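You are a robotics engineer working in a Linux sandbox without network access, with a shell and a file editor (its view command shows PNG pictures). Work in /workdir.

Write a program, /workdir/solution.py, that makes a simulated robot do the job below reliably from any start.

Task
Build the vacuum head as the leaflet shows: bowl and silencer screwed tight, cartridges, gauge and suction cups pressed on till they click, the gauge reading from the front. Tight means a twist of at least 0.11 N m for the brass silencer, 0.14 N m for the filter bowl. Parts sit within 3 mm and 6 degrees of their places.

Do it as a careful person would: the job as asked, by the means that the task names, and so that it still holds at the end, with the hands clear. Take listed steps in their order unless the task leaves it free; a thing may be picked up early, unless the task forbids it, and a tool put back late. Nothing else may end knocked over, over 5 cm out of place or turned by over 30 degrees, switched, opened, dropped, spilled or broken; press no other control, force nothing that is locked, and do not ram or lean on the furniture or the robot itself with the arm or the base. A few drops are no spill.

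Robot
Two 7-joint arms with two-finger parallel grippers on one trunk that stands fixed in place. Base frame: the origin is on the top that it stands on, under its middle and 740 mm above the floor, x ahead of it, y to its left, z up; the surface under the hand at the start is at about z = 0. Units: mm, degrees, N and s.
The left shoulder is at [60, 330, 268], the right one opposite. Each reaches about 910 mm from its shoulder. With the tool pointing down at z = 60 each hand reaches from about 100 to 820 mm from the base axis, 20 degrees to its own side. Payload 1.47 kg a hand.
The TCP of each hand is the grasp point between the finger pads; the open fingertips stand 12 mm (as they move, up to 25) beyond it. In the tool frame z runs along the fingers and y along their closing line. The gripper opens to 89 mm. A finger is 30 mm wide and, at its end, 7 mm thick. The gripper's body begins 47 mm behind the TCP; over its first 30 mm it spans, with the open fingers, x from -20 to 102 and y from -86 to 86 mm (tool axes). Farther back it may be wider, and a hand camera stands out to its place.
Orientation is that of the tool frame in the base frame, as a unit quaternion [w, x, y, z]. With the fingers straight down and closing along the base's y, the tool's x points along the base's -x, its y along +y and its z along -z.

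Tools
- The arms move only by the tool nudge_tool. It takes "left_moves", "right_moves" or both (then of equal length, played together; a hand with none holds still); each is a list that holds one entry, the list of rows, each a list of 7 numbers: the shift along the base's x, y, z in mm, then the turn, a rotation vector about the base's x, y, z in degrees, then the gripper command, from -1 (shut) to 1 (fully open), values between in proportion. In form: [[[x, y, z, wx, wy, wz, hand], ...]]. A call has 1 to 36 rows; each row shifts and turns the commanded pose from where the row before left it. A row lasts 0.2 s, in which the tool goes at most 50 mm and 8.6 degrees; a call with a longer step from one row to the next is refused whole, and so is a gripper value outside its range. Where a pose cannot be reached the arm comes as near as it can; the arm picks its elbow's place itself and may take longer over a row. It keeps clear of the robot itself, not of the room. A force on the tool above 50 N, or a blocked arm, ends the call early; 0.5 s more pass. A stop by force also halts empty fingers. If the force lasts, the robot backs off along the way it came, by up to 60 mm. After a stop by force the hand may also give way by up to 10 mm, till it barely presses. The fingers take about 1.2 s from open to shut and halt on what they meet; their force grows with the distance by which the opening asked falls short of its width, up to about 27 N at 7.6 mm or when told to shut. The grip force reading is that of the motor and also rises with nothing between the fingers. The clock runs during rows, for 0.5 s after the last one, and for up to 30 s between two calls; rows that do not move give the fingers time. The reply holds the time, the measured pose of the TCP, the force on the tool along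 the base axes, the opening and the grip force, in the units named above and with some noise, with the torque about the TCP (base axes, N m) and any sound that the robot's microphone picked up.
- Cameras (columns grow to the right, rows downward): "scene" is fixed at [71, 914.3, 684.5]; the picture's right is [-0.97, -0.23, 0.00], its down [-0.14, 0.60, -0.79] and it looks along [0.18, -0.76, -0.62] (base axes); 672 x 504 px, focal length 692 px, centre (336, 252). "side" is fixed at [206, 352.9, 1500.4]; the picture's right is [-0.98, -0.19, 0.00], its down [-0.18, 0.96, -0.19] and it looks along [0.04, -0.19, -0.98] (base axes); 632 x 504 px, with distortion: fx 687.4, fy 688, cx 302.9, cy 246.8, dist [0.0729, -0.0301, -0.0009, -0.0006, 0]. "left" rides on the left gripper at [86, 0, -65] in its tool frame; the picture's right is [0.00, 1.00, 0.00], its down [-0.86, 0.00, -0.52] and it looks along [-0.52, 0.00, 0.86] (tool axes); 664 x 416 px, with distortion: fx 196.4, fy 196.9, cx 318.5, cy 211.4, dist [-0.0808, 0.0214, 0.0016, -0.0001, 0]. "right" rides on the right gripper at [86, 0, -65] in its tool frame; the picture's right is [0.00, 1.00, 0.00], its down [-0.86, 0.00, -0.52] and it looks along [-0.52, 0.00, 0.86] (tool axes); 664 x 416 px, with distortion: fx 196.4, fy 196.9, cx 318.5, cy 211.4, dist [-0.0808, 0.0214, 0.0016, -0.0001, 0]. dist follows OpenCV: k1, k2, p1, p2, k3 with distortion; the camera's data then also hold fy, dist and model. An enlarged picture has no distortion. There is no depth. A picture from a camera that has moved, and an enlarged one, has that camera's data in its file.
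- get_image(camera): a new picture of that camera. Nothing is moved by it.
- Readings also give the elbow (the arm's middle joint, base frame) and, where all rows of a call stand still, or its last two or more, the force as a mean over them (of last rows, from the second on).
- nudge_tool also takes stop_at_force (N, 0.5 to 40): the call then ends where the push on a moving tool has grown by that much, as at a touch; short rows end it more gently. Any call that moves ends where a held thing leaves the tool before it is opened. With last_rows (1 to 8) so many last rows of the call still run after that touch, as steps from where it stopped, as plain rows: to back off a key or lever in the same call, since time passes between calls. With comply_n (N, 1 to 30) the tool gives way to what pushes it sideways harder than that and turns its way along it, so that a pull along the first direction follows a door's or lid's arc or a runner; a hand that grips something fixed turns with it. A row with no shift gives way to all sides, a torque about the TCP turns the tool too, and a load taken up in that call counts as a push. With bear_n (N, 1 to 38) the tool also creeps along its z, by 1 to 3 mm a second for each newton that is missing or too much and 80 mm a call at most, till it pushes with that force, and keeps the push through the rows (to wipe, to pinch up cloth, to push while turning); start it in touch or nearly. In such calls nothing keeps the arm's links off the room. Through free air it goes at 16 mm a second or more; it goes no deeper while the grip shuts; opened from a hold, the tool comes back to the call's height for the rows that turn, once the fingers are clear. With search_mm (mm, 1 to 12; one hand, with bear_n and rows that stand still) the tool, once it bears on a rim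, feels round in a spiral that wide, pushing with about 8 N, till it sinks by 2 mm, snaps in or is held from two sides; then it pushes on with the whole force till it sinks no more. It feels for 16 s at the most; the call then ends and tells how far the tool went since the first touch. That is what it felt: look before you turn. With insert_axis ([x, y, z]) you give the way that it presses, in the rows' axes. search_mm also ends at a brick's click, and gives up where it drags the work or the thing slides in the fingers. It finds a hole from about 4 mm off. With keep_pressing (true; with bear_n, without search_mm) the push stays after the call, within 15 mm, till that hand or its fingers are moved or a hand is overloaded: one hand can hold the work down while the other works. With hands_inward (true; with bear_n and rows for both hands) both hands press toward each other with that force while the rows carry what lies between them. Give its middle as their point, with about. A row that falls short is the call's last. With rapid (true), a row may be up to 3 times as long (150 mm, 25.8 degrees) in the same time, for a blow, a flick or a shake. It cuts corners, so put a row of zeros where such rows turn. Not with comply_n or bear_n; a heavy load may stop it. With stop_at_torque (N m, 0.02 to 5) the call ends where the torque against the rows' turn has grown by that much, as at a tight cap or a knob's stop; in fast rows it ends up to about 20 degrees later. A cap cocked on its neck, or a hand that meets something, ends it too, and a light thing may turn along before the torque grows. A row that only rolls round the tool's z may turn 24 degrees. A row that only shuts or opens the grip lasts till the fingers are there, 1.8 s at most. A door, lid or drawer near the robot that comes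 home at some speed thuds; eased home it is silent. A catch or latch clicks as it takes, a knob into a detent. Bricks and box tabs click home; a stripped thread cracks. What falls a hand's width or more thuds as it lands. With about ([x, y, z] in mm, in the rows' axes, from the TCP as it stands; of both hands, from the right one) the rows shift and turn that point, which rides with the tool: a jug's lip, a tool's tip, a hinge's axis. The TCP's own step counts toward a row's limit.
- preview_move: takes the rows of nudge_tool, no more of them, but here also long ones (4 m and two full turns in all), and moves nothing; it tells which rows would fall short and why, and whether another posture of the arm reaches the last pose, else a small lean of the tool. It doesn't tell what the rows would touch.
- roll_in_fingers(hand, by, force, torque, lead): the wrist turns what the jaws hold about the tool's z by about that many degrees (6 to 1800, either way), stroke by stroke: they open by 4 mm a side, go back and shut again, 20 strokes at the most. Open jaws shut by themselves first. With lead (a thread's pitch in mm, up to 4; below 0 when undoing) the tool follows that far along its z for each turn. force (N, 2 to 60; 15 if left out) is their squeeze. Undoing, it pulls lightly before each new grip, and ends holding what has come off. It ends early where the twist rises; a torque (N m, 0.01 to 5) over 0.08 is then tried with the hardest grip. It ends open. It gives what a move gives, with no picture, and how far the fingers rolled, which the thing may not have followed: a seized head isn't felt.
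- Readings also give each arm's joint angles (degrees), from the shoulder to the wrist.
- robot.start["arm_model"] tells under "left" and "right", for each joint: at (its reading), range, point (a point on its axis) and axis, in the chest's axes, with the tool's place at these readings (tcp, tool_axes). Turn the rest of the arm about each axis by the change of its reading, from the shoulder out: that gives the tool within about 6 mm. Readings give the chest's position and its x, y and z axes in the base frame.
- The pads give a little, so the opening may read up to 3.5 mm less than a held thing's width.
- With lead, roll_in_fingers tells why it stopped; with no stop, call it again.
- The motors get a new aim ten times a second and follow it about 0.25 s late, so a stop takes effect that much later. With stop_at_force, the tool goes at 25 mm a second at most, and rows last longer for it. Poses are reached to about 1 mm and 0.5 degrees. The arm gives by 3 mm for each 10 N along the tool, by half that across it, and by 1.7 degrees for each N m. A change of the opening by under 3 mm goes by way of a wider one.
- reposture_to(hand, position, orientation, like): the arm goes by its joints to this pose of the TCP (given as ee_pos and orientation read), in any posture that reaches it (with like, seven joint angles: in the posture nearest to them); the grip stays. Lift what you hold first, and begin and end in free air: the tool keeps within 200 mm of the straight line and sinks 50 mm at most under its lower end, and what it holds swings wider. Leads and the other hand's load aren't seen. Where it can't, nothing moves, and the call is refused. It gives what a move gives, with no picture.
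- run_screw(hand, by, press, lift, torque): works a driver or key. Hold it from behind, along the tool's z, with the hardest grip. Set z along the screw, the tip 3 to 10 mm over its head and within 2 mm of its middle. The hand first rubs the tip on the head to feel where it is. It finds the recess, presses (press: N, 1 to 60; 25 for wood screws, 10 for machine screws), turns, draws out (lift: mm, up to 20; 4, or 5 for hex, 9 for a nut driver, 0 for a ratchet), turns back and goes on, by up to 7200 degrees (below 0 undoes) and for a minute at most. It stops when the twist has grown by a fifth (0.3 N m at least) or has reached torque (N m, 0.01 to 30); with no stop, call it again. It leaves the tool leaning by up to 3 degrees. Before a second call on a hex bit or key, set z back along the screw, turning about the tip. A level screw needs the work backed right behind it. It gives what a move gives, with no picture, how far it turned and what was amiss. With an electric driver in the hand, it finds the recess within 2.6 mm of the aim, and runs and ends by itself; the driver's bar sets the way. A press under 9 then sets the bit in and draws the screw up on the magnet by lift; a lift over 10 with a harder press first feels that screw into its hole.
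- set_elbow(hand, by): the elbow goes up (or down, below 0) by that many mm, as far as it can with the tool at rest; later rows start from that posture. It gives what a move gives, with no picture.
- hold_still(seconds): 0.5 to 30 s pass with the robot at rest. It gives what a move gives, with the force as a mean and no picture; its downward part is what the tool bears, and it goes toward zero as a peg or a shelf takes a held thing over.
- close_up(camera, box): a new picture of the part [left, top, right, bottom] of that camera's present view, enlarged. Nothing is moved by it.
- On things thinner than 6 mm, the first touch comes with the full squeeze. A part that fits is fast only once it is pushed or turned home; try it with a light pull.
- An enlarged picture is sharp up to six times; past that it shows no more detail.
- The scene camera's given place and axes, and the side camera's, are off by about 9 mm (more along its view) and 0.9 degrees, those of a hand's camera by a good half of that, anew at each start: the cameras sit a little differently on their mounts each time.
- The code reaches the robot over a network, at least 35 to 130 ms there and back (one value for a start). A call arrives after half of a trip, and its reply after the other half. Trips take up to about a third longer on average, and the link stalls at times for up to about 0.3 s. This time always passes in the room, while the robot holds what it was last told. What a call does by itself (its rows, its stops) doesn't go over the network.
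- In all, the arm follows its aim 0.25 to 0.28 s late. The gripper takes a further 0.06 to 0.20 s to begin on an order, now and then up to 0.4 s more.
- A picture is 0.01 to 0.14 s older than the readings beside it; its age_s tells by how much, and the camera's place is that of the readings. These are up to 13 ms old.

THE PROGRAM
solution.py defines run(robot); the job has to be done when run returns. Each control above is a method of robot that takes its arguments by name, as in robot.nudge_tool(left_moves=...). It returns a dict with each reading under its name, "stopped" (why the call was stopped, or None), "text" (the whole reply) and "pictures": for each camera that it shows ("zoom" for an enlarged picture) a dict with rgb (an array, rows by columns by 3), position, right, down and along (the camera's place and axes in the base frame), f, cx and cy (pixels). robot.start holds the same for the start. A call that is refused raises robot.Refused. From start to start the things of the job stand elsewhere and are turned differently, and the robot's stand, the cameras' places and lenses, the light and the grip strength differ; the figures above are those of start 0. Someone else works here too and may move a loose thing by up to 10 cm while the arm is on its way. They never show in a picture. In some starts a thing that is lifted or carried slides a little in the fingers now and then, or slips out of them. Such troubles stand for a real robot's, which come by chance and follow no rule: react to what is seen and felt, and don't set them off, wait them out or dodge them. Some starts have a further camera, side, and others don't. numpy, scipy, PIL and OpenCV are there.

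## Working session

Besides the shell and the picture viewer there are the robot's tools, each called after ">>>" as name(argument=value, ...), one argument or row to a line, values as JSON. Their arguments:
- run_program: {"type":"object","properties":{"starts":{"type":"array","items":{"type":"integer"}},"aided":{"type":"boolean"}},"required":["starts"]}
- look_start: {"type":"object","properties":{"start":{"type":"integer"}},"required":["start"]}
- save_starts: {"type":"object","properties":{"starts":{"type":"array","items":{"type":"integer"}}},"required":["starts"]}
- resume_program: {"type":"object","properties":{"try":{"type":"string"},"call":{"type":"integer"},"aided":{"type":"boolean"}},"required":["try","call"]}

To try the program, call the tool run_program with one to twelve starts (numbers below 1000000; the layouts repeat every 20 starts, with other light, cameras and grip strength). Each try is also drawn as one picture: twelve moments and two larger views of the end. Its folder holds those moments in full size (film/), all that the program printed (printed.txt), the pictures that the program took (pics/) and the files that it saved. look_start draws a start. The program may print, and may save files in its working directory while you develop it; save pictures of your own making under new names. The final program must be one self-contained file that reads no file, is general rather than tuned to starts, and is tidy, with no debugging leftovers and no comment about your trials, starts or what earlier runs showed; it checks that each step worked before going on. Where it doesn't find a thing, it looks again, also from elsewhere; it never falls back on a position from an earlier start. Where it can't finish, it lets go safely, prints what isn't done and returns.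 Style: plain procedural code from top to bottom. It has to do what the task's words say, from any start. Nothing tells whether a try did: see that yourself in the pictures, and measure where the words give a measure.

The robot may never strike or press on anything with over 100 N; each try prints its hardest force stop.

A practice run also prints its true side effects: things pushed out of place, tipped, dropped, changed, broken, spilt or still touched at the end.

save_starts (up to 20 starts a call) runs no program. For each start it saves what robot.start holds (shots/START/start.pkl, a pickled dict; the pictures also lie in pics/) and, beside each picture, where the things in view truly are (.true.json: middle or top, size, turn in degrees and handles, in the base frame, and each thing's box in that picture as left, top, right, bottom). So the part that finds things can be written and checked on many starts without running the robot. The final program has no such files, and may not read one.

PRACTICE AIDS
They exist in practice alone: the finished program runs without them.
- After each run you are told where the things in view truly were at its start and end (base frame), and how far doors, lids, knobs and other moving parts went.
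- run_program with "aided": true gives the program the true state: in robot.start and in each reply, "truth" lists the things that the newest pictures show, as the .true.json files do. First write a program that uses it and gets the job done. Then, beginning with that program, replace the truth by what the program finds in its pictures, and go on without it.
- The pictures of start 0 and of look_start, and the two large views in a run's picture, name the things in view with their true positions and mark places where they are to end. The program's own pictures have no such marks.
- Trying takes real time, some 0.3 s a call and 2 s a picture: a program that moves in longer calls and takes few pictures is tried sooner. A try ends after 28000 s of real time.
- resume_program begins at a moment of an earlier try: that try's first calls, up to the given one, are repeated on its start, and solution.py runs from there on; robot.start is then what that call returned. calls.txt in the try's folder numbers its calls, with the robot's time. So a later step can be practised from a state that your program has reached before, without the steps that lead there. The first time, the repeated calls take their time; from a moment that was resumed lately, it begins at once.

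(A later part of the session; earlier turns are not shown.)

>>> run_program(
  starts=[1,2,3,5,6,7,10,11,12,13,14,15],
  aided=true,
)

```text
start 1: the program ran to its end; ended at 790 s after 431 calls; force stops 0; side effects: none; picture: runs/010_start1/film.png
truly, at the start (base frame, mm): filter element middle [264.0, 178.0, 18.0], turned 165.0 degrees; orange buffer sleeve middle [251.0, 329.0, 20.0], turned 51.0 degrees; orange buffer sleeve middle [412.0, 406.0, 20.0], turned -141.0 degrees; orange buffer sleeve middle [280.0, 89.0, 20.0], turned -3.0 degrees; orange buffer sleeve middle [369.0, 535.0, 20.0], turned 9.0 degrees; tie bar middle [129.0, 177.0, 6.0], turned 20.0 degrees; tie bar middle [124.0, -45.0, 6.0], turned 96.0 degrees; ejector cartridge middle [223.0, 178.0, 26.0], turned -90.0 degrees; ejector cartridge middle [223.0, 130.0, 26.0], turned -90.0 degrees; brass silencer middle [223.0, 82.0, 34.0], turned -90.0 degrees; vacuum gauge middle [223.0, 26.0, 27.0], turned -90.0 degrees; filter bowl middle [447.0, 501.0, 22.0], turned 176.0 degrees; blue suction cup middle [368.0, -155.0, 21.0], turned 141.0 degrees; blue suction cup middle [318.0, -230.0, 21.0], turned -58.0 degrees; blue suction cup middle [441.0, -144.0, 21.0], turned -91.0 degrees; blue suction cup middle [409.0, -230.0, 21.0], turned 107.0 degrees
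truly, at the end (base frame, mm): filter element middle [398.0, 145.0, 68.0], turned 167.0 degrees; orange buffer sleeve middle [405.0, 235.0, 70.0], turned 56.0 degrees; orange buffer sleeve middle [331.0, -35.0, 70.0], turned -144.0 degrees; orange buffer sleeve middle [405.0, -35.0, 70.0], turned 0.0 degrees; orange buffer sleeve middle [331.0, 235.0, 70.0], turned 15.0 degrees; tie bar middle [129.0, 177.0, 6.0], turned 20.0 degrees; tie bar middle [368.0, 235.0, 96.0], turned 90.0 degrees; ejector cartridge middle [336.0, 168.0, 51.0], turned -76.0 degrees; ejector cartridge middle [336.0, 104.0, 51.0], turned -90.0 degrees; brass silencer middle [402.0, 65.0, 64.0], turned -84.0 degrees; vacuum gauge middle [338.0, 36.0, 55.0], turned -90.0 degrees; filter bowl middle [398.0, 145.0, 72.0], turned 178.0 degrees; blue suction cup middle [368.0, -155.0, 21.0], turned 141.0 degrees; blue suction cup middle [318.0, -230.0, 21.0], turned -58.0 degrees; blue suction cup middle [441.0, -144.0, 21.0], turned -91.0 degrees; blue suction cup middle [409.0, -230.0, 21.0], turned 107.0 degrees
real 1037 sim 790 retries 12 |  790 #431 v80 not done: tie bar, suction cup, suction cup, suction cup, suction cup

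start 2: the program ran to its end; ended at 722 s after 283 calls; force stops 0; side effects: none; picture: runs/010_start2/film.png
truly, at the start (base frame, mm): filter element middle [513.0, 576.0, 18.0], turned 149.0 degrees; orange buffer sleeve middle [473.0, 439.0, 20.0], turned -170.0 degrees; orange buffer sleeve middle [578.0, 595.0, 20.0], turned -140.0 degrees; orange buffer sleeve middle [286.0, 348.0, 20.0], turned 13.0 degrees; orange buffer sleeve middle [489.0, 375.0, 20.0], turned -154.0 degrees; tie bar middle [121.0, 548.0, 6.0], turned 31.0 degrees; tie bar middle [481.0, 192.0, 6.0], turned 17.0 degrees; ejector cartridge middle [240.0, 362.0, 26.0], turned -166.0 degrees; ejector cartridge middle [223.0, 280.0, 26.0], turned -90.0 degrees; brass silencer middle [223.0, 232.0, 34.0], turned -90.0 degrees; vacuum gauge middle [223.0, 176.0, 27.0], turned -90.0 degrees; filter bowl middle [448.0, 541.0, 22.0], turned 48.0 degrees; blue suction cup middle [223.0, 29.0, 21.0], turned -110.0 degrees; blue suction cup middle [270.0, -65.0, 21.0], turned -61.0 degrees; blue suction cup middle [385.0, 5.0, 21.0], turned -60.0 degrees; blue suction cup middle [565.0, -49.0, 21.0], turned -78.0 degrees
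truly, at the end (base frame, mm): filter element middle [398.0, 295.0, 68.0], turned 151.0 degrees; orange buffer sleeve middle [473.0, 439.0, 20.0], turned -170.0 degrees; orange buffer sleeve middle [578.0, 595.0, 20.0], turned -140.0 degrees; orange buffer sleeve middle [286.0, 348.0, 20.0], turned 13.0 degrees; orange buffer sleeve middle [489.0, 375.0, 20.0], turned -154.0 degrees; tie bar middle [121.0, 548.0, 6.0], turned 31.0 degrees; tie bar middle [481.0, 192.0, 6.0], turned 17.0 degrees; ejector cartridge middle [362.0, 236.0, 61.0], turned 54.0 degrees; ejector cartridge middle [336.0, 318.0, 51.0], turned -107.0 degrees; brass silencer middle [402.0, 215.0, 64.0], turned -88.0 degrees; vacuum gauge middle [223.0, 176.0, 27.0], turned -90.0 degrees; filter bowl middle [398.0, 295.0, 72.0], turned 49.0 degrees; blue suction cup middle [223.0, 29.0, 21.0], turned -110.0 degrees; blue suction cup middle [270.0, -65.0, 21.0], turned -61.0 degrees; blue suction cup middle [385.0, 5.0, 21.0], turned -60.0 degrees; blue suction cup middle [565.0, -49.0, 21.0], turned -78.0 degrees
real 897 sim 722 retries 12 |  722 #283 v57 not done: cartridge, gauge, sleeve, sleeve, sleeve, sleeve, tie bar, tie bar, suction cup, suction cup, suction cup, suction cup

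start 3: the program ran to its end; ended at 887 s after 348 calls; force stops 0; side effects: none; picture: runs/010_start3/film.png
truly, at the start (base frame, mm): filter element middle [468.0, 101.0, 18.0], turned -107.0 degrees; orange buffer sleeve middle [481.0, -25.0, 20.0], turned 0.0 degrees; orange buffer sleeve middle [270.0, 90.0, 20.0], turned 102.0 degrees; orange buffer sleeve middle [273.0, 266.0, 20.0], turned -157.0 degrees; orange buffer sleeve middle [157.0, 122.0, 20.0], turned -105.0 degrees; tie bar middle [320.0, 394.0, 6.0], turned 101.0 degrees; tie bar middle [127.0, -84.0, 6.0], turned 125.0 degrees; ejector cartridge middle [223.0, 78.0, 26.0], turned -90.0 degrees; ejector cartridge middle [223.0, 30.0, 26.0], turned -90.0 degrees; brass silencer middle [223.0, -18.0, 34.0], turned -90.0 degrees; vacuum gauge middle [223.0, -74.0, 27.0], turned -90.0 degrees; filter bowl middle [480.0, 291.0, 22.0], turned -114.0 degrees; blue suction cup middle [267.0, -240.0, 21.0], turned -74.0 degrees; blue suction cup middle [375.0, -348.0, 21.0], turned -86.0 degrees; blue suction cup middle [463.0, -218.0, 21.0], turned -67.0 degrees; blue suction cup middle [446.0, -340.0, 21.0], turned -60.0 degrees
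truly, at the end (base frame, mm): filter element middle [398.0, 45.0, 68.0], turned -72.0 degrees; orange buffer sleeve middle [331.0, -135.0, 70.0], turned -2.0 degrees; orange buffer sleeve middle [405.0, -135.0, 70.0], turned 101.0 degrees; orange buffer sleeve middle [331.0, 135.0, 70.0], turned -161.0 degrees; orange buffer sleeve middle [405.0, 135.0, 70.0], turned -103.0 degrees; tie bar middle [368.0, 135.0, 96.0], turned 90.0 degrees; tie bar middle [368.0, -135.0, 96.0], turned 90.0 degrees; ejector cartridge middle [336.0, 4.0, 51.0], turned -90.0 degrees; ejector cartridge middle [336.0, 68.0, 51.0], turned -60.0 degrees; brass silencer middle [402.0, -35.0, 64.0], turned -101.0 degrees; vacuum gauge middle [338.0, -64.0, 55.0], turned -90.0 degrees; filter bowl middle [398.0, 45.0, 72.0], turned -112.0 degrees; blue suction cup middle [405.0, 135.0, 124.0], turned -74.0 degrees; blue suction cup middle [331.0, -135.0, 124.0], turned -91.0 degrees; blue suction cup middle [331.0, 135.0, 124.0], turned -73.0 degrees; blue suction cup middle [405.0, -135.0, 124.0], turned -60.0 degrees
real 1044 sim 887 retries 0 |  887 #348 v77 the vacuum head is built

start 5: the program ran to its end; ended at 828 s after 338 calls; force stops 0; side effects: none; picture: runs/010_start5/film.png
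truly, at the start (base frame, mm): filter element middle [170.0, -13.0, 18.0], turned 147.0 degrees; orange buffer sleeve middle [459.0, 171.0, 20.0], turned -113.0 degrees; orange buffer sleeve middle [292.0, 237.0, 20.0], turned 62.0 degrees; orange buffer sleeve middle [247.0, 161.0, 20.0], turned -176.0 degrees; orange buffer sleeve middle [336.0, 70.0, 20.0], turned 43.0 degrees; tie bar middle [516.0, 180.0, 6.0], turned 13.0 degrees; tie bar middle [207.0, -331.0, 6.0], turned -109.0 degrees; ejector cartridge middle [273.0, 28.0, 26.0], turned -90.0 degrees; ejector cartridge middle [273.0, -20.0, 26.0], turned -90.0 degrees; brass silencer middle [273.0, -68.0, 34.0], turned -90.0 degrees; vacuum gauge middle [252.0, -225.0, 23.0], turned 139.0 degrees; filter bowl middle [408.0, 288.0, 22.0], turned -62.0 degrees; blue suction cup middle [420.0, -283.0, 21.0], turned -74.0 degrees; blue suction cup middle [420.0, -417.0, 21.0], turned -83.0 degrees; blue suction cup middle [512.0, -296.0, 21.0], turned 126.0 degrees; blue suction cup middle [540.0, -403.0, 21.0], turned -83.0 degrees
truly, at the end (base frame, mm): filter element middle [448.0, -5.0, 68.0], turned 153.0 degrees; orange buffer sleeve middle [381.0, -185.0, 70.0], turned -116.0 degrees; orange buffer sleeve middle [381.0, 85.0, 70.0], turned 60.0 degrees; orange buffer sleeve middle [455.0, -185.0, 70.0], turned -169.0 degrees; orange buffer sleeve middle [388.0, 242.0, 11.0], turned -45.0 degrees; tie bar middle [516.0, 180.0, 6.0], turned 13.0 degrees; tie bar middle [207.0, -331.0, 6.0], turned -109.0 degrees; ejector cartridge middle [386.0, 18.0, 51.0], turned -60.0 degrees; ejector cartridge middle [386.0, -46.0, 51.0], turned -90.0 degrees; brass silencer middle [452.0, -85.0, 64.0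], turned -88.0 degrees; vacuum gauge middle [388.0, -114.0, 55.0], turned -89.0 degrees; filter bowl middle [448.0, -5.0, 72.0], turned -58.0 degrees; blue suction cup middle [420.0, -283.0, 21.0], turned -74.0 degrees; blue suction cup middle [420.0, -417.0, 21.0], turned -83.0 degrees; blue suction cup middle [512.0, -296.0, 21.0], turned 126.0 degrees; blue suction cup middle [540.0, -403.0, 21.0], turned -83.0 degrees
real 965 sim 828 retries 12 |  828 #338 v67 not done: sleeve, tie bar, tie bar, suction cup, suction cup, suction cup, suction cup

start 6: the program ran to its end; ended at 948 s after 379 calls; force stops 0; side effects: none; picture: runs/010_start6/film.png
truly, at the start (base frame, mm): filter element middle [477.0, 129.0, 18.0], turned 108.0 degrees; orange buffer sleeve middle [284.0, 39.0, 20.0], turned -33.0 degrees; orange buffer sleeve middle [410.0, 293.0, 20.0], turned -136.0 degrees; orange buffer sleeve middle [537.0, 318.0, 20.0], turned -161.0 degrees; orange buffer sleeve middle [317.0, 207.0, 20.0], turned 68.0 degrees; tie bar middle [198.0, 238.0, 6.0], turned 114.0 degrees; tie bar middle [119.0, -61.0, 6.0], turned -72.0 degrees; ejector cartridge middle [223.0, 28.0, 26.0], turned -90.0 degrees; ejector cartridge middle [223.0, -20.0, 26.0], turned -90.0 degrees; brass silencer middle [223.0, -68.0, 34.0], turned -90.0 degrees; vacuum gauge middle [193.0, -183.0, 23.0], turned -127.0 degrees; filter bowl middle [417.0, 190.0, 22.0], turned -93.0 degrees; blue suction cup middle [322.0, -289.0, 21.0], turned -84.0 degrees; blue suction cup middle [301.0, -402.0, 21.0], turned -177.0 degrees; blue suction cup middle [397.0, -282.0, 21.0], turned -87.0 degrees; blue suction cup middle [544.0, -320.0, 21.0], turned -69.0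 degrees
truly, at the end (base frame, mm): filter element middle [398.0, -5.0, 68.0], turned 102.0 degrees; orange buffer sleeve middle [284.0, 39.0, 20.0], turned -33.0 degrees; orange buffer sleeve middle [410.0, 293.0, 20.0], turned -136.0 degrees; orange buffer sleeve middle [537.0, 318.0, 20.0], turned -161.0 degrees; orange buffer sleeve middle [317.0, 207.0, 20.0], turned 68.0 degrees; tie bar middle [198.0, 238.0, 6.0], turned 114.0 degrees; tie bar middle [119.0, -61.0, 6.0], turned -72.0 degrees; ejector cartridge middle [336.0, 18.0, 51.0], turned -91.0 degrees; ejector cartridge middle [336.0, -46.0, 51.0], turned -90.0 degrees; brass silencer middle [402.0, -85.0, 64.0], turned -84.0 degrees; vacuum gauge middle [132.0, -103.0, 20.0], turned 106.0 degrees; filter bowl middle [398.0, -5.0, 72.0], turned -95.0 degrees; blue suction cup middle [322.0, -289.0, 21.0], turned -84.0 degrees; blue suction cup middle [301.0, -402.0, 21.0], turned -177.0 degrees; blue suction cup middle [397.0, -282.0, 21.0], turned -87.0 degrees; blue suction cup middle [544.0, -320.0, 21.0], turned -69.0 degrees
real 1117 sim 948 retries 2 |  948 #379 v112 not done: gauge, sleeve, sleeve, sleeve, sleeve, tie bar, tie bar, suction cup, suction cup, suction cup, suction cup

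start 7: the program ran to its end; ended at 892 s after 358 calls; force stops 0; side effects: none; picture: runs/010_start7/film.png
truly, at the start (base frame, mm): filter element middle [351.0, 429.0, 18.0], turned -86.0 degrees; orange buffer sleeve middle [328.0, 288.0, 20.0], turned 23.0 degrees; orange buffer sleeve middle [471.0, 144.0, 20.0], turned 17.0 degrees; orange buffer sleeve middle [230.0, 400.0, 20.0], turned 84.0 degrees; orange buffer sleeve middle [243.0, 272.0, 20.0], turned 123.0 degrees; tie bar middle [112.0, 61.0, 6.0], turned -104.0 degrees; tie bar middle [228.0, -219.0, 6.0], turned 89.0 degrees; ejector cartridge middle [170.0, 181.0, 22.0], turned -7.0 degrees; ejector cartridge middle [223.0, 80.0, 26.0], turned -90.0 degrees; brass silencer middle [223.0, 32.0, 34.0], turned -90.0 degrees; vacuum gauge middle [223.0, -24.0, 27.0], turned -90.0 degrees; filter bowl middle [375.0, 351.0, 22.0], turned -42.0 degrees; blue suction cup middle [219.0, -119.0, 21.0], turned 140.0 degrees; blue suction cup middle [316.0, -337.0, 21.0], turned -7.0 degrees; blue suction cup middle [470.0, -129.0, 21.0], turned -93.0 degrees; blue suction cup middle [406.0, -282.0, 21.0], turned 49.0 degrees
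truly, at the end (base frame, mm): filter element middle [398.0, 95.0, 68.0], turned -81.0 degrees; orange buffer sleeve middle [405.0, -85.0, 70.0], turned 20.0 degrees; orange buffer sleeve middle [331.0, 185.0, 70.0], turned 19.0 degrees; orange buffer sleeve middle [405.0, 185.0, 70.0], turned 84.0 degrees; orange buffer sleeve middle [331.0, -85.0, 70.0], turned 124.0 degrees; tie bar middle [368.0, -85.0, 96.0], turned -89.0 degrees; tie bar middle [368.0, 185.0, 96.0], turned 90.0 degrees; ejector cartridge middle [336.0, 118.0, 51.0], turned -11.0 degrees; ejector cartridge middle [336.0, 54.0, 51.0], turned -90.0 degrees; brass silencer middle [402.0, 15.0, 64.0], turned -89.0 degrees; vacuum gauge middle [338.0, -14.0, 55.0], turned -90.0 degrees; filter bowl middle [398.0, 95.0, 72.0], turned -38.0 degrees; blue suction cup middle [331.0, 185.0, 124.0], turned 147.0 degrees; blue suction cup middle [331.0, -85.0, 124.0], turned -7.0 degrees; blue suction cup middle [405.0, 185.0, 124.0], turned -100.0 degrees; blue suction cup middle [405.0, -85.0, 124.0], turned 49.0 degrees
real 1077 sim 892 retries 1 |  892 #358 v80 the vacuum head is built

start 10: the program ran to its end; ended at 334 s after 162 calls; force stops 0; side effects: none; picture: runs/010_start10/film.png
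truly, at the start (base frame, mm): filter element middle [431.0, 298.0, 18.0], turned -148.0 degrees; orange buffer sleeve middle [564.0, 348.0, 20.0], turned 112.0 degrees; orange buffer sleeve middle [544.0, -68.0, 20.0], turned -107.0 degrees; orange buffer sleeve middle [536.0, 51.0, 20.0], turned 117.0 degrees; orange buffer sleeve middle [362.0, 402.0, 20.0], turned 47.0 degrees; tie bar middle [198.0, -64.0, 6.0], turned 170.0 degrees; tie bar middle [301.0, -278.0, 6.0], turned -43.0 degrees; ejector cartridge middle [273.0, 78.0, 26.0], turned -90.0 degrees; ejector cartridge middle [273.0, 30.0, 26.0], turned -90.0 degrees; brass silencer middle [273.0, -18.0, 34.0], turned -90.0 degrees; vacuum gauge middle [273.0, -74.0, 27.0], turned -90.0 degrees; filter bowl middle [508.0, 118.0, 22.0], turned 96.0 degrees; blue suction cup middle [425.0, -239.0, 21.0], turned -100.0 degrees; blue suction cup middle [400.0, -312.0, 21.0], turned -94.0 degrees; blue suction cup middle [559.0, -231.0, 21.0], turned -107.0 degrees; blue suction cup middle [569.0, -325.0, 21.0], turned -113.0 degrees
truly, at the end (base frame, mm): filter element middle [431.0, 298.0, 18.0], turned -148.0 degrees; orange buffer sleeve middle [564.0, 348.0, 20.0], turned 112.0 degrees; orange buffer sleeve middle [544.0, -68.0, 20.0], turned -107.0 degrees; orange buffer sleeve middle [536.0, 51.0, 20.0], turned 117.0 degrees; orange buffer sleeve middle [362.0, 402.0, 20.0], turned 47.0 degrees; tie bar middle [198.0, -64.0, 6.0], turned 170.0 degrees; tie bar middle [301.0, -278.0, 6.0], turned -43.0 degrees; ejector cartridge middle [273.0, 78.0, 26.0], turned -90.0 degrees; ejector cartridge middle [273.0, 30.0, 26.0], turned -90.0 degrees; brass silencer middle [273.0, -18.0, 34.0],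 turned -90.0 degrees; vacuum gauge middle [273.0, -74.0, 27.0], turned -90.0 degrees; filter bowl middle [508.0, 118.0, 22.0], turned 96.0 degrees; blue suction cup middle [425.0, -239.0, 21.0], turned -100.0 degrees; blue suction cup middle [400.0, -312.0, 21.0], turned -94.0 degrees; blue suction cup middle [559.0, -231.0, 21.0], turned -107.0 degrees; blue suction cup middle [569.0, -325.0, 21.0], turned -113.0 degrees
real 446 sim 334 retries 12 |  334 #162 v47 not done: filter element, silencer, filter bowl, cartridge, cartridge, gauge, sleeve, sleeve, sleeve, sleeve, tie bar, tie bar, suction cup, suction cup, suction cup, suction cup

start 11: the program ran to its end; ended at 964 s after 388 calls; force stops 0; side effects: none; picture: runs/010_start11/film.png
truly, at the start (base frame, mm): filter element middle [318.0, 109.0, 18.0], turned -116.0 degrees; orange buffer sleeve middle [559.0, 414.0, 20.0], turned 159.0 degrees; orange buffer sleeve middle [647.0, 293.0, 20.0], turned -116.0 degrees; orange buffer sleeve middle [502.0, -68.0, 20.0], turned 93.0 degrees; orange buffer sleeve middle [231.0, 195.0, 20.0], turned 93.0 degrees; tie bar middle [174.0, 22.0, 6.0], turned 164.0 degrees; tie bar middle [252.0, -347.0, 6.0], turned 15.0 degrees; ejector cartridge middle [281.0, 105.0, 10.0], turned 10.0 degrees; ejector cartridge middle [273.0, -20.0, 26.0], turned -90.0 degrees; brass silencer middle [273.0, -68.0, 34.0], turned -90.0 degrees; vacuum gauge middle [273.0, -124.0, 27.0], turned -90.0 degrees; filter bowl middle [439.0, 290.0, 22.0], turned 135.0 degrees; blue suction cup middle [310.0, -235.0, 21.0], turned -92.0 degrees; blue suction cup middle [422.0, -299.0, 21.0], turned 137.0 degrees; blue suction cup middle [611.0, -295.0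, 21.0], turned 97.0 degrees; blue suction cup middle [525.0, -351.0, 21.0], turned -102.0 degrees
truly, at the end (base frame, mm): filter element middle [448.0, -5.0, 68.0], turned -122.0 degrees; orange buffer sleeve middle [381.0, 85.0, 70.0], turned 152.0 degrees; orange buffer sleeve middle [455.0, -185.0, 70.0], turned -116.0 degrees; orange buffer sleeve middle [455.0, 85.0, 70.0], turned 139.0 degrees; orange buffer sleeve middle [381.0, -185.0, 70.0], turned 91.0 degrees; tie bar middle [418.0, 85.0, 96.0], turned -90.0 degrees; tie bar middle [418.0, -185.0, 96.0], turned 90.0 degrees; ejector cartridge middle [386.0, -46.0, 51.0], turned -69.0 degrees; ejector cartridge middle [386.0, 18.0, 51.0], turned -61.0 degrees; brass silencer middle [452.0, -85.0, 64.0], turned -86.0 degrees; vacuum gauge middle [388.0, -114.0, 55.0], turned -91.0 degrees; filter bowl middle [448.0, -5.0, 72.0], turned 138.0 degrees; blue suction cup middle [455.0, 85.0, 124.0], turned -94.0 degrees; blue suction cup middle [381.0, 85.0, 124.0], turned 145.0 degrees; blue suction cup middle [381.0, -185.0, 124.0], turned 145.0 degrees; blue suction cup middle [455.0, -185.0, 124.0], turned -102.0 degrees
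real 1156 sim 964 retries 2 |  964 #388 v87 the vacuum head is built

start 12: the program ran to its end; ended at 887 s after 350 calls; force stops 0; side effects: none; picture: runs/010_start12/film.png
truly, at the start (base frame, mm): filter element middle [491.0, 250.0, 18.0], turned 88.0 degrees; orange buffer sleeve middle [551.0, -79.0, 20.0], turned -20.0 degrees; orange buffer sleeve middle [403.0, 370.0, 20.0], turned -147.0 degrees; orange buffer sleeve middle [516.0, 127.0, 20.0], turned -59.0 degrees; orange buffer sleeve middle [249.0, 271.0, 20.0], turned -129.0 degrees; tie bar middle [170.0, 173.0, 6.0], turned -39.0 degrees; tie bar middle [173.0, -121.0, 6.0], turned -106.0 degrees; ejector cartridge middle [259.0, 193.0, 22.0], turned -149.0 degrees; ejector cartridge middle [273.0, 30.0, 26.0], turned -90.0 degrees; brass silencer middle [273.0, -18.0, 34.0], turned -90.0 degrees; vacuum gauge middle [273.0, -74.0, 27.0], turned -90.0 degrees; filter bowl middle [416.0, 241.0, 22.0], turned -114.0 degrees; blue suction cup middle [371.0, -260.0, 21.0], turned -72.0 degrees; blue suction cup middle [379.0, -330.0, 21.0], turned -118.0 degrees; blue suction cup middle [452.0, -261.0, 21.0], turned -65.0 degrees; blue suction cup middle [474.0, -393.0, 21.0], turned 141.0 degrees
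truly, at the end (base frame, mm): filter element middle [448.0, 45.0, 68.0], turned 92.0 degrees; orange buffer sleeve middle [381.0, -135.0, 70.0], turned -21.0 degrees; orange buffer sleeve middle [455.0, -135.0, 70.0], turned -168.0 degrees; orange buffer sleeve middle [455.0, 135.0, 70.0], turned -55.0 degrees; orange buffer sleeve middle [381.0, 135.0, 70.0], turned -125.0 degrees; tie bar middle [418.0, 135.0, 96.0], turned -90.0 degrees; tie bar middle [418.0, -135.0, 96.0], turned -90.0 degrees; ejector cartridge middle [386.0, 68.0, 51.0], turned -143.0 degrees; ejector cartridge middle [386.0, 4.0, 51.0], turned -90.0 degrees; brass silencer middle [452.0, -35.0, 64.0], turned -87.0 degrees; vacuum gauge middle [388.0, -64.0, 55.0], turned -90.0 degrees; filter bowl middle [448.0, 45.0, 72.0], turned -112.0 degrees; blue suction cup middle [381.0, 135.0, 124.0], turned -58.0 degrees; blue suction cup middle [455.0, -135.0, 124.0], turned -119.0 degrees; blue suction cup middle [455.0, 135.0, 124.0], turned -65.0 degrees; blue suction cup middle [381.0, -135.0, 124.0], turned 141.0 degrees
real 1042 sim 888 retries 0 |  888 #350 v77 the vacuum head is built

start 13: the program crashed; ended at 912 s after 386 calls; force stops 0; side effects: vacuum cup is still touched; picture: runs/010_start13/film.png
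truly, at the start (base frame, mm): filter element middle [227.0, 233.0, 18.0], turned -113.0 degrees; orange buffer sleeve middle [529.0, 380.0, 20.0], turned -149.0 degrees; orange buffer sleeve middle [306.0, 145.0, 20.0], turned 165.0 degrees; orange buffer sleeve middle [356.0, 184.0, 20.0], turned -166.0 degrees; orange buffer sleeve middle [480.0, 149.0, 20.0], turned -124.0 degrees; tie bar middle [359.0, 303.0, 6.0], turned -171.0 degrees; tie bar middle [172.0, -95.0, 6.0], turned 31.0 degrees; ejector cartridge middle [202.0, 113.0, 22.0], turned -127.0 degrees; ejector cartridge middle [273.0, -20.0, 26.0], turned -90.0 degrees; brass silencer middle [273.0, -68.0, 34.0], turned -90.0 degrees; vacuum gauge middle [273.0, -124.0, 27.0], turned -90.0 degrees; filter bowl middle [486.0, 313.0, 22.0], turned 137.0 degrees; blue suction cup middle [304.0, -289.0, 21.0], turned -93.0 degrees; blue suction cup middle [387.0, -295.0, 21.0], turned -125.0 degrees; blue suction cup middle [531.0, -313.0, 21.0], turned -108.0 degrees; blue suction cup middle [551.0, -393.0, 21.0], turned -119.0 degrees
truly, at the end (base frame, mm): filter element middle [448.0, -5.0, 68.0], turned -108.0 degrees; orange buffer sleeve middle [455.0, 85.0, 70.0], turned -155.0 degrees; orange buffer sleeve middle [381.0, -185.0, 70.0], turned 152.0 degrees; orange buffer sleeve middle [381.0, 85.0, 70.0], turned -172.0 degrees; orange buffer sleeve middle [455.0, -185.0, 70.0], turned -107.0 degrees; tie bar middle [418.0, 85.0, 96.0], turned -90.0 degrees; tie bar middle [418.0, -185.0, 96.0], turned 90.0 degrees; ejector cartridge middle [386.0, 18.0, 51.0], turned -130.0 degrees; ejector cartridge middle [386.0, -46.0, 51.0], turned -90.0 degrees; brass silencer middle [452.0,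 -85.0, 64.0], turned -82.0 degrees; vacuum gauge middle [388.0, -114.0, 55.0], turned -90.0 degrees; filter bowl middle [448.0, -5.0, 72.0], turned 138.0 degrees; blue suction cup middle [209.0, 589.0, 329.0], turned -28.0 degrees; blue suction cup middle [455.0, 85.0, 124.0], turned -125.0 degrees; blue suction cup middle [399.0, 93.0, 123.0], turned -95.0 degrees; blue suction cup middle [551.0, -393.0, 21.0], turned -119.0 degrees
on.py", line 1616, in recover
    put_aside(hand)
    ~~~~~~~~~^^^^^^
  File "solution.py", line 1426, in put_aside
    for spin, _, costs in stances(load.kind, goal, load.held, prisms) if costs[hand] < np.inf]
                          ~~~~~~~^^^^^^^^^^^^^^^^^^^^^^^^^^^^^^^^^^^^
  File "solution.py", line 1188, in stances
    near = crowding(tool, points, prisms)
  File "solution.py", line 1160, in crowding
    room = distances(prisms, points)
  File "solution.py", line 666, in distances
    x, y, cos, sin, half_x, half_y, radius, top, slope = np.array(prisms, np.float32).T
    ^^^^^^^^^^^^^^^^^^^^^^^^^^^^^^^^^^^^^^^^^^^^^^^^^^
ValueError: not enough values to unpack (expected 9, got 0)

Traceback (most recent call last):
  File "solution.py", line 1638, in carry_out
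    fit_held(move.hand, step, move)
    ~~~~~~~~^^^^^^^^^^^^^^^^^^^^^^^
  File "solution.py", line 1572, in fit_held
    travel(hand, shifted(move.release, UP * (step.entry + HOVER)))
    ~~~~~~^^^^^^^^^^^^^^^^^^^^^^^^^^^^^^^^^^^^^^^^^^^^^^^^^^^^^^^^
  File "solution.py", line 988, in travel
    raise Trouble("the %s arm fell short" % hand)
<run_path>.Trouble: the left arm fell short

During handling of the above exception, another exception occurred:

Traceback (most recent call last):
  File "solution.py", line 1736, in run
    _run(_Robot(robot))
    ~~~~^^^^^^^^^^^^^^^
  File "solution.py", line 1654, in run
    while steps and carry_out(steps[0]):
                    ~~~~~~~~~^^^^^^^^^^
  File "solution.py", line 1645, in carry_out
    recover(cell.hand)
    ~~~~~~~^^^^^^^^^^^
  File "solution.py", line 1616, in recover
    put_aside(hand)
    ~~~~~~~~~^^^^^^
  File "solution.py", line 1426, in put_aside
    for spin, _, costs in stances(load.kind, goal, load.held, prisms) if costs[hand] < np.inf]
                          ~~~~~~~^^^^^^^^^^^^^^^^^^^^^^^^^^^^^^^^^^^^
  File "solution.py", line 1188, in stances
    near = crowding(tool, points, prisms)
  File "solution.py", line 1160, in crowding
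    room = distances(prisms, points)
  File "solution.py", line 666, in distances
    x, y, cos, sin, half_x, half_y, radius, top, slope = np.array(prisms, np.float32).T
    ^^^^^^^^^^^^^^^^^^^^^^^^^^^^^^^^^^^^^^^^^^^^^^^^^^
ValueError: not enough values to unpack (expected 9, got 0)

start 14: the program ran to its end; ended at 579 s after 214 calls; force stops 0; side effects: none; picture: runs/010_start14/film.png
truly, at the start (base frame, mm): filter element middle [228.0, 254.0, 18.0], turned -36.0 degrees; orange buffer sleeve middle [298.0, 527.0, 20.0], turned 133.0 degrees; orange buffer sleeve middle [393.0, 326.0, 20.0], turned 131.0 degrees; orange buffer sleeve middle [211.0, 311.0, 20.0], turned 164.0 degrees; orange buffer sleeve middle [456.0, 440.0, 20.0], turned 92.0 degrees; tie bar middle [168.0, 138.0, 6.0], turned -162.0 degrees; tie bar middle [147.0, -21.0, 6.0], turned 131.0 degrees; ejector cartridge middle [279.0, 255.0, 10.0], turned 176.0 degrees; ejector cartridge middle [273.0, 130.0, 26.0], turned -90.0 degrees; brass silencer middle [273.0, 82.0, 34.0], turned -90.0 degrees; vacuum gauge middle [273.0, 26.0, 27.0], turned -90.0 degrees; filter bowl middle [474.0, 364.0, 22.0], turned -164.0 degrees; blue suction cup middle [301.0, -126.0, 21.0], turned -78.0 degrees; blue suction cup middle [333.0, -244.0, 21.0], turned -84.0 degrees; blue suction cup middle [403.0, -144.0, 21.0], turned -63.0 degrees; blue suction cup middle [423.0, -243.0, 21.0], turned -145.0 degrees
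truly, at the end (base frame, mm): filter element middle [448.0, 145.0, 68.0], turned -43.0 degrees; orange buffer sleeve middle [298.0, 527.0, 20.0], turned 133.0 degrees; orange buffer sleeve middle [393.0, 326.0, 20.0], turned 131.0 degrees; orange buffer sleeve middle [211.0, 311.0, 20.0], turned 164.0 degrees; orange buffer sleeve middle [456.0, 440.0, 20.0], turned 92.0 degrees; tie bar middle [168.0, 138.0, 6.0], turned -162.0 degrees; tie bar middle [147.0, -21.0, 6.0], turned 131.0 degrees; ejector cartridge middle [279.0, 255.0, 10.0], turned 176.0 degrees; ejector cartridge middle [386.0, 168.0, 51.0], turned -60.0 degrees; brass silencer middle [452.0, 65.0, 64.0], turned -86.0 degrees; vacuum gauge middle [273.0, 26.0, 27.0], turned -90.0 degrees; filter bowl middle [448.0, 145.0, 72.0], turned -161.0 degrees; blue suction cup middle [301.0, -126.0, 21.0], turned -78.0 degrees; blue suction cup middle [333.0, -244.0, 21.0], turned -84.0 degrees; blue suction cup middle [403.0, -144.0, 21.0], turned -63.0 degrees; blue suction cup middle [423.0, -243.0, 21.0], turned -145.0 degrees
real 753 sim 579 retries 12 |  579 #214 v52 not done: cartridge, gauge, sleeve, sleeve, sleeve, sleeve, tie bar, tie bar, suction cup, suction cup, suction cup, suction cup

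start 15: the program ran to its end; ended at 885 s after 366 calls; force stops 0; side effects: none; picture: runs/010_start15/film.png
truly, at the start (base frame, mm): filter element middle [233.0, 162.0, 18.0], turned 126.0 degrees; orange buffer sleeve middle [403.0, 223.0, 20.0], turned -167.0 degrees; orange buffer sleeve middle [175.0, -9.0, 20.0], turned -162.0 degrees; orange buffer sleeve middle [450.0, 245.0, 20.0], turned -94.0 degrees; orange buffer sleeve middle [353.0, 438.0, 20.0], turned -19.0 degrees; tie bar middle [233.0, 398.0, 6.0], turned 144.0 degrees; tie bar middle [180.0, -161.0, 6.0], turned -158.0 degrees; ejector cartridge middle [325.0, 164.0, 22.0], turned -8.0 degrees; ejector cartridge middle [273.0, 30.0, 26.0], turned -90.0 degrees; brass silencer middle [273.0, -18.0, 34.0], turned -90.0 degrees; vacuum gauge middle [273.0, -74.0, 27.0], turned -90.0 degrees; filter bowl middle [428.0, 370.0, 22.0], turned -134.0 degrees; blue suction cup middle [316.0, -211.0, 21.0], turned -70.0 degrees; blue suction cup middle [375.0, -372.0, 21.0], turned -53.0 degrees; blue suction cup middle [512.0, -238.0, 21.0], turned -75.0 degrees; blue suction cup middle [420.0, -249.0, 21.0], turned -51.0 degrees
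truly, at the end (base frame, mm): filter element middle [448.0, 45.0, 68.0], turned 129.0 degrees; orange buffer sleeve middle [455.0, -135.0, 70.0], turned -165.0 degrees; orange buffer sleeve middle [381.0, -135.0, 70.0], turned -167.0 degrees; orange buffer sleeve middle [381.0, 135.0, 70.0], turned -93.0 degrees; orange buffer sleeve middle [455.0, 135.0, 70.0], turned -22.0 degrees; tie bar middle [418.0, -135.0, 96.0], turned 91.0 degrees; tie bar middle [418.0, 135.0, 96.0], turned -90.0 degrees; ejector cartridge middle [386.0, 68.0, 52.0], turned -44.0 degrees; ejector cartridge middle [386.0, 4.0, 51.0], turned -100.0 degrees; brass silencer middle [452.0, -35.0, 64.0], turned -87.0 degrees; vacuum gauge middle [388.0, -64.0, 55.0], turned -91.0 degrees; filter bowl middle [448.0, 45.0, 72.0], turned -132.0 degrees; blue suction cup middle [455.0, 135.0, 124.0], turned -64.0 degrees; blue suction cup middle [381.0, -135.0, 124.0], turned -60.0 degrees; blue suction cup middle [455.0, -135.0, 124.0], turned -80.0 degrees; blue suction cup middle [381.0, 135.0, 124.0], turned -47.0 degrees
real 1126 sim 885 retries 0 |  885 #366 v77 the vacuum head is built
```

```bash
cd /workdir; ls runs | tail -13 | tr '\n' ' '
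cat > ev.sh <<'E'
#!/bin/bash
# ev.sh RUN... : the unusual events of runs
for r in "$@"; do echo "== $r"; grep -v "CAL \|SEAT .* felt True height -\?[01]\.\|^ *File\|^ *[~^]" runs/$r/events.txt | awk '/PLAN/{if(p&&show)print p; p=$0; show=/seat=0|None/; next} {if(p){print p; p=""}; print}' | sed 's/ calls.*//; s/  */ /g' | cut -c1-150 | awk '{k=$0; sub(/^ ?[0-9]+ #[0-9]+ v[0-9]+ /,"",k); if(++c[k]<=2) print}' | head -${N:-24}; done
E
chmod +x ev.sh; ./ev.sh 010_start1 010_start2 010_start5 010_start10 010_start14
```

```text
009_start9 010_start1 010_start10 010_start11 010_start12 010_start13 010_start14 010_start15 010_start2 010_start3 010_start5 010_start6 010_start7 == 010_start1
 686 #271 v57 PLAN tie bar right seat=1 cost 7.8 at [131. 177. 6.] grasp [-70. -30.] release [ -0. -30.]
 696 #274 v58 retrying: the tie bar is not where it was
 700 #286 v59 PLAN tie bar right seat=1 cost 7.7 at [130. 176. 6.] grasp [-70. -30.] release [ -0. -30.]
 704 #288 v60 retrying: the tie bar is not where it was
 708 #300 v61 PLAN tie bar right seat=1 cost 7.7 at [130. 176. 6.] grasp [-70. -30.] release [ -0. -30.]
 790 #431 v80 not done: tie bar, suction cup, suction cup, suction cup, suction cup
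== 010_start2
 279 #84 v21 PLAN filter bowl left seat=1 cost 2.0 at [448. 542. 22.] grasp [90. 0.] release [90. 0.]
 298 #96 v24 SLID filter bowl [0. 0. 0.] tilt 0.0 gap 40.3 TRUE off [0.6 0. 2.3] tilt 0
 491 #142 v29 PLAN cartridge right seat=1 cost 10.8 at [239. 362. 21.] grasp [75. 15.] release [75. 15.]
 507 #153 v32 SLID cartridge [ 7.8 -0.3 9.1] tilt 19.9 gap 20.9 TRUE off [ 4.1 -0.2 -3.7] tilt 1
 528 #164 v33 SEAT cartridge felt False height 21.3
 538 #169 v33 retrying: the fingers did not close on the cartridge
 544 #174 v34 PLAN cartridge right seat=1 cost 6.4 at [337. 247. 71.] grasp [75. 0.] release [75. 0.]
 553 #176 v35 retrying: the cartridge is not where it was
 555 #179 v35 PLAN cartridge right seat=1 cost 6.6 at [338. 259. 71.] grasp [75. 15.] release [75. 15.]
 567 #188 v37 retrying: the fingers did not close on the cartridge
 574 #193 v38 PLAN cartridge right seat=1 cost 6.4 at [336. 247. 71.] grasp [75. 0.] release [75. 0.]
 583 #195 v39 retrying: the cartridge is not where it was
 585 #198 v39 PLAN cartridge right seat=1 cost 6.6 at [337. 261. 71.] grasp [63. 15.] release [60. 15.]
 605 #214 v42 PLAN cartridge right seat=1 cost 6.4 at [338. 247. 71.] grasp [75. 0.] release [75. 0.]
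 616 #219 v43 PLAN cartridge right seat=1 cost 6.6 at [339. 260. 71.] grasp [61. 15.] release [60. 15.]
 636 #234 v46 PLAN cartridge right seat=1 cost 6.5 at [338. 249. 71.] grasp [81. 0.] release [75. 0.]
 647 #239 v47 PLAN cartridge right seat=1 cost 6.6 at [339. 261. 71.] grasp [75. 15.] release [75. 15.]
 662 #252 v50 SLID cartridge [-7.9 0.1 3.7] tilt 9.6 gap 20.5 TRUE off [-11.8 0.2 11.3] tilt 1
 677 #259 v51 SEAT cartridge felt False height None
 677 #259 v51 retrying: the cartridge is not fast on its seat
 683 #264 v52 PLAN cartridge right seat=0 cost 17.7 at [362. 235. 60.] grasp [-36. -20.] release [-45. -20.]
 695 #271 v54 PLAN cartridge right seat=0 cost 17.9 at [362. 235. 60.] grasp [-36. -20.] release [-45. -20.]
 706 #278 v56 PLAN cartridge right seat=0 cost 17.7 at [363. 235. 60.] grasp [-36. -20.] release [-45. -20.]
 722 #283 v57 not done: cartridge, gauge, sleeve, sleeve, sleeve, sleeve, tie bar, tie bar, suction cup, suction cup, suction cup, suction cup
== 010_start5
 75 #34 v12 PLAN filter element left seat=1 cost 1.5 at [170. -13. 18.] grasp [-25. 0.] release [-30. 0.]
 104 #41 v14 retrying: the filter element has moved
 652 #232 v52 PLAN sleeve right seat=1 cost 13.2 at [335. 71. 20.] grasp [-7. 0.] release [-0. 0.]
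 656 #234 v53 retrying: there is no room for that grip on the sleeve
 657 #237 v53 PLAN sleeve right seat=0 cost 10.2 at [335. 70. 20.] grasp [-173. -45.] release [45. 45.]
 674 #244 v55 SETDOWN right [404. 254. 11.] -90
 682 #246 v56 SLID sleeve [0. 0. 0.] tilt 0.0 gap 21.8 TRUE off [ 0.4 -0. -0.2] tilt 90
 700 #255 v57 PLAN sleeve left seat=0 cost 10.5 at [388. 243. 11.] grasp [ 45. -40.] release [45. 50.]
 704 #257 v58 retrying: the sleeve is not where it was
 709 #265 v58 PLAN sleeve right seat=0 cost 9.0 at [388. 241. 11.] grasp [45. 45.] release [-165. -45.]
 717 #268 v59 retrying: the sleeve is not where it was
 726 #272 v59 PLAN sleeve left seat=0 cost 10.5 at [388. 243. 11.] grasp [ 44. -40.] release [45. 50.]
 735 #282 v60 PLAN sleeve right seat=0 cost 9.0 at [388. 241. 11.] grasp [45. 45.] release [-165. -45.]
 752 #289 v61 PLAN sleeve left seat=0 cost 10.5 at [388. 243. 11.] grasp [ 45. -40.] release [45. 50.]
 786 #316 v64 PLAN sleeve right seat=0 cost 9.0 at [388. 242. 11.] grasp [45. 45.] release [-165. -45.]
 828 #338 v67 not done: sleeve, tie bar, tie bar, suction cup, suction cup, suction cup, suction cup
== 010_start10
 80 #35 v12 PLAN filter element left seat=1 cost 1.4 at [429. 300. 18.] grasp [-5. 0.] release [0. 0.]
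 114 #40 v14 retrying: the filter element has moved
 120 #45 v15 PLAN filter element left seat=1 cost 1.4 at [430. 299. 18.] grasp [-4. 0.] release [0. 0.]
 133 #50 v17 retrying: the filter element has moved
 139 #55 v18 PLAN filter element left seat=1 cost 1.3 at [429. 299. 18.] grasp [-2. 0.] release [0. 0.]
 158 #65 v21 PLAN filter element left seat=1 cost 1.3 at [429. 299. 18.] grasp [2. 0.] release [0. 0.]
 178 #76 v24 PLAN filter element left seat=1 cost 1.3 at [430. 299. 18.] grasp [3. 0.] release [0. 0.]
 197 #88 v27 PLAN filter element left seat=1 cost 1.3 at [430. 299. 18.] grasp [3. 0.] release [0. 0.]
 216 #99 v30 PLAN filter element left seat=1 cost 1.3 at [430. 299. 18.] grasp [-1. 0.] release [0. 0.]
 237 #111 v33 PLAN filter element left seat=1 cost 1.3 at [430. 299. 18.] grasp [-1. 0.] release [0. 0.]
 258 #123 v36 PLAN filter element left seat=1 cost 1.3 at [429. 299. 18.] grasp [1. 0.] release [0. 0.]
 276 #133 v39 PLAN filter element left seat=1 cost 1.4 at [429. 299. 18.] grasp [-4. 0.] release [0. 0.]
 296 #144 v42 PLAN filter element left seat=1 cost 1.3 at [429. 299. 18.] grasp [-2. 0.] release [0. 0.]
 314 #154 v45 PLAN filter element left seat=1 cost 1.3 at [429. 299. 18.] grasp [-3. 0.] release [0. 0.]
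 334 #162 v47 not done: filter element, silencer, filter bowl, cartridge, cartridge, gauge, sleeve, sleeve, sleeve, sleeve, tie bar, tie bar, suction 
== 010_start14
 443 #127 v28 PLAN cartridge left seat=0 cost 16.6 at [279. 255. 10.] grasp [ 86. -40.] release [15. 50.]
 457 #132 v30 retrying: the cartridge has moved
 463 #138 v31 PLAN cartridge left seat=0 cost 16.9 at [279. 254. 10.] grasp [ 87. -40.] release [15. 50.]
 468 #140 v32 retrying: the cartridge is not where it was
 473 #145 v33 PLAN cartridge left seat=0 cost 16.9 at [279. 254. 10.] grasp [ 86. -40.] release [15. 50.]
 477 #147 v34 retrying: the cartridge is not where it was
 482 #152 v35 PLAN cartridge left seat=0 cost 16.9 at [279. 254. 10.] grasp [ 86. -40.] release [15. 50.]
 493 #157 v37 retrying: the cartridge has moved
 498 #162 v38 PLAN cartridge left seat=0 cost 16.8 at [279. 254. 10.] grasp [ 86. -40.] release [15. 50.]
 508 #169 v40 PLAN cartridge left seat=0 cost 16.9 at [279. 254. 10.] grasp [ 89. -40.] release [15. 50.]
 518 #176 v42 PLAN cartridge left seat=0 cost 16.9 at [279. 254. 10.] grasp [ 87. -40.] release [15. 50.]
 528 #183 v44 PLAN cartridge left seat=0 cost 17.0 at [280. 254. 10.] grasp [ 87. -40.] release [15. 50.]
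 539 #190 v46 PLAN cartridge left seat=0 cost 16.9 at [279. 254. 10.] grasp [ 88. -40.] release [15. 50.]
 549 #197 v48 PLAN cartridge left seat=0 cost 17.1 at [279. 254. 10.] grasp [ 87. -40.] release [15. 50.]
 559 #204 v50 PLAN cartridge left seat=1 cost 7.5 at [280. 269. 21.] grasp [ -0. -15.] release [ -0. -15.]
 567 #209 v51 PLAN cartridge left seat=0 cost 16.2 at [279. 255. 10.] grasp [ 85. -40.] release [15. 50.]
 579 #214 v52 not done: cartridge, gauge, sleeve, sleeve, sleeve, sleeve, tie bar, tie bar, suction cup, suction cup, suction cup, suction cup
```

```bash
cd /workdir; N=30 ./ev.sh 010_start6; N=14 ./ev.sh 010_start13 010_start3 010_start7 010_start11 010_start12 010_start15
```

```text
== 010_start6
 461 #134 v32 PLAN gauge left seat=1 cost 1.1 at [ 195. -182. 23.] grasp [-114. 0.] release [-82. 0.]
 471 #140 v34 retrying: the gauge has moved
 474 #142 v34 retrying: the left arm fell short
 475 #143 v34 UNTANGLE left [32.0, 26.0, 48.1, 110.8, -23.8, 53.6, -22.3]
 488 #148 v35 PLAN gauge None
 527 #166 v41 PLAN gauge None
 948 #379 v112 not done: gauge, sleeve, sleeve, sleeve, sleeve, tie bar, tie bar, suction cup, suction cup, suction cup, suction cup
== 010_start13
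 777 #309 v65 PLAN suction cup right seat=1 cost 2.2 at [ 531. -314. 21.] grasp [0. 0.] release [-0. 0.]
 797 #318 v68 SLID suction cup [-5. 1.2 -3. ] tilt 32.2 gap 38.6 TRUE off [-0.2 0.3 -4.2] tilt 0
 818 #329 v69 SEAT suction cup felt False height None
 818 #329 v69 retrying: the suction cup is not fast on its seat
 885 #374 v84 PLAN suction cup left seat=1 cost 3.3 at [ 305. -289. 21.] grasp [-4. 0.] release [-0. 0.]
 906 #383 v86 retrying: the left arm fell short
 907 #384 v86 UNTANGLE left [26.8, -10.3, 10.0, 135.2, 2.3, 53.9, 35.1]
 912 #386 v86 Traceback (most recent call last):
 fit_held(move.hand, step, move)
 travel(hand, shifted(move.release, UP * (step.entry + HOVER)))
 raise Trouble("the %s arm fell short" % hand)
<run_path>.Trouble: the left arm fell short

During handling of the above exception, another exception occurred:
== 010_start3
 459 #122 v28 PLAN cartridge left seat=1 cost 8.6 at [223. 77. 25.] grasp [ 45. -15.] release [ 45. -15.]
 477 #132 v31 SLID cartridge [0. 0. 0.] tilt -0.0 gap 20.8 TRUE off [ 1.8 0.5 -0.6] tilt 0
 853 #332 v73 PLAN suction cup right seat=1 cost 1.2 at [ 375. -349. 21.] grasp [50. 0.] release [45. 0.]
 887 #348 v77 the vacuum head is built
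== 010_start7
 509 #154 v37 PLAN sleeve right seat=1 cost 1.5 at [471. 145. 20.] grasp [12. 0.] release [15. 0.]
 523 #160 v39 retrying: the sleeve has moved
 858 #340 v76 PLAN suction cup right seat=1 cost 2.9 at [ 317. -338. 21.] grasp [-0. 0.] release [0. 0.]
 892 #358 v80 the vacuum head is built
== 010_start11
 79 #34 v12 PLAN filter element left seat=1 cost 2.7 at [320. 109. 18.] grasp [5. 0.] release [-0. 0.]
 118 #44 v15 SLID filter element [0. 0. 0.] tilt 0.0 gap 23.7 TRUE off [-2.6 -0.2 -0.2] tilt 0
 272 #76 v20 PLAN filter bowl left seat=1 cost 1.5 at [442. 289. 22.] grasp [15. 0.] release [15. 0.]
 292 #85 v23 SLID filter bowl [0. 0. 0.] tilt 0.0 gap 40.9 TRUE off [-1.9 -0. -0.4] tilt 0
 455 #120 v28 PLAN cartridge right seat=0 cost 10.5 at [284. 103. 10.] grasp [100. -40.] release [30. 50.]
 461 #122 v29 retrying: the cartridge is not where it was
 469 #127 v30 PLAN cartridge right seat=0 cost 10.0 at [283. 102. 10.] grasp [101. -40.] release [30. 50.]
 489 #137 v32 SETDOWN right [390. 240. -0.] 0
 502 #146 v34 PLAN cartridge right seat=1 cost 8.0 at [393. 238. 21.] grasp [69. 15.] release [75. 15.]
 548 #163 v38 SEAT cartridge felt True height 4.1
 559 #170 v39 SEAT cartridge felt True height 3.2
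 559 #172 v39 PLAN gauge right seat=1 cost 0.7 at [ 274. -125. 27.] grasp [88. 0.] release [88. 0.]
 574 #182 v42 SLID gauge [ 0.7 -0.6 10.7] tilt -0.8 gap 39.9 TRUE off [ 1.5 -0.5 10.4] tilt 1
 701 #249 v56 PLAN sleeve left seat=1 cost 11.6 at [504. -69. 20.] grasp [-173. 0.] release [-135. 0.]
== 010_start12
 672 #232 v53 PLAN tie bar right seat=1 cost 4.2 at [172. 173. 6.] grasp [51. 0.] release [0. 0.]
 690 #243 v56 SLID tie bar [-0.7 0.1 2.9] tilt 3.7 gap 28.2 TRUE off [-0.9 -0.3 1.9] tilt 4
 853 #331 v73 PLAN suction cup right seat=1 cost 1.5 at [ 475. -392. 21.] grasp [-45. 0.] release [-45. 0.]
 888 #350 v77 the vacuum head is built
== 010_start15
 405 #108 v24 PLAN cartridge left seat=1 cost 7.0 at [324. 164. 21.] grasp [9. 0.] release [-30. 0.]
 452 #125 v28 SEAT cartridge felt True height 2.3
 452 #127 v28 PLAN cartridge left seat=1 cost 8.4 at [272. 29. 25.] grasp [-95. 0.] release [-105. 0.]
 466 #136 v31 SLID cartridge [-0.7 0.8 1.2] tilt -0.4 gap 20.7 
 488 #146 v32 PLAN gauge left seat=1 cost 0.7 at [273. -73. 27.] grasp [-95. 0.] release [-95. 0.]
 505 #159 v35 SLID gauge [-0.6 1. 0.6] tilt -0.0 gap 39.9 
 554 #187 v41 PLAN sleeve left seat=1 cost 1.9 at [401. 223. 20.] grasp [14. 0.] release [15. 0.]
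 589 #204 v45 SEAT sleeve felt True height -2.0
 589 #206 v45 PLAN sleeve left seat=1 cost 0.8 at [450. 244. 20.] grasp [-61. 0.] release [-60. 0.]
 625 #223 v49 SEAT sleeve felt True height -2.0
 848 #344 v73 PLAN suction cup right seat=1 cost 1.3 at [ 374. -371. 21.] grasp [52. 0.] release [45. 0.]
 885 #366 v77 the vacuum head is built
```

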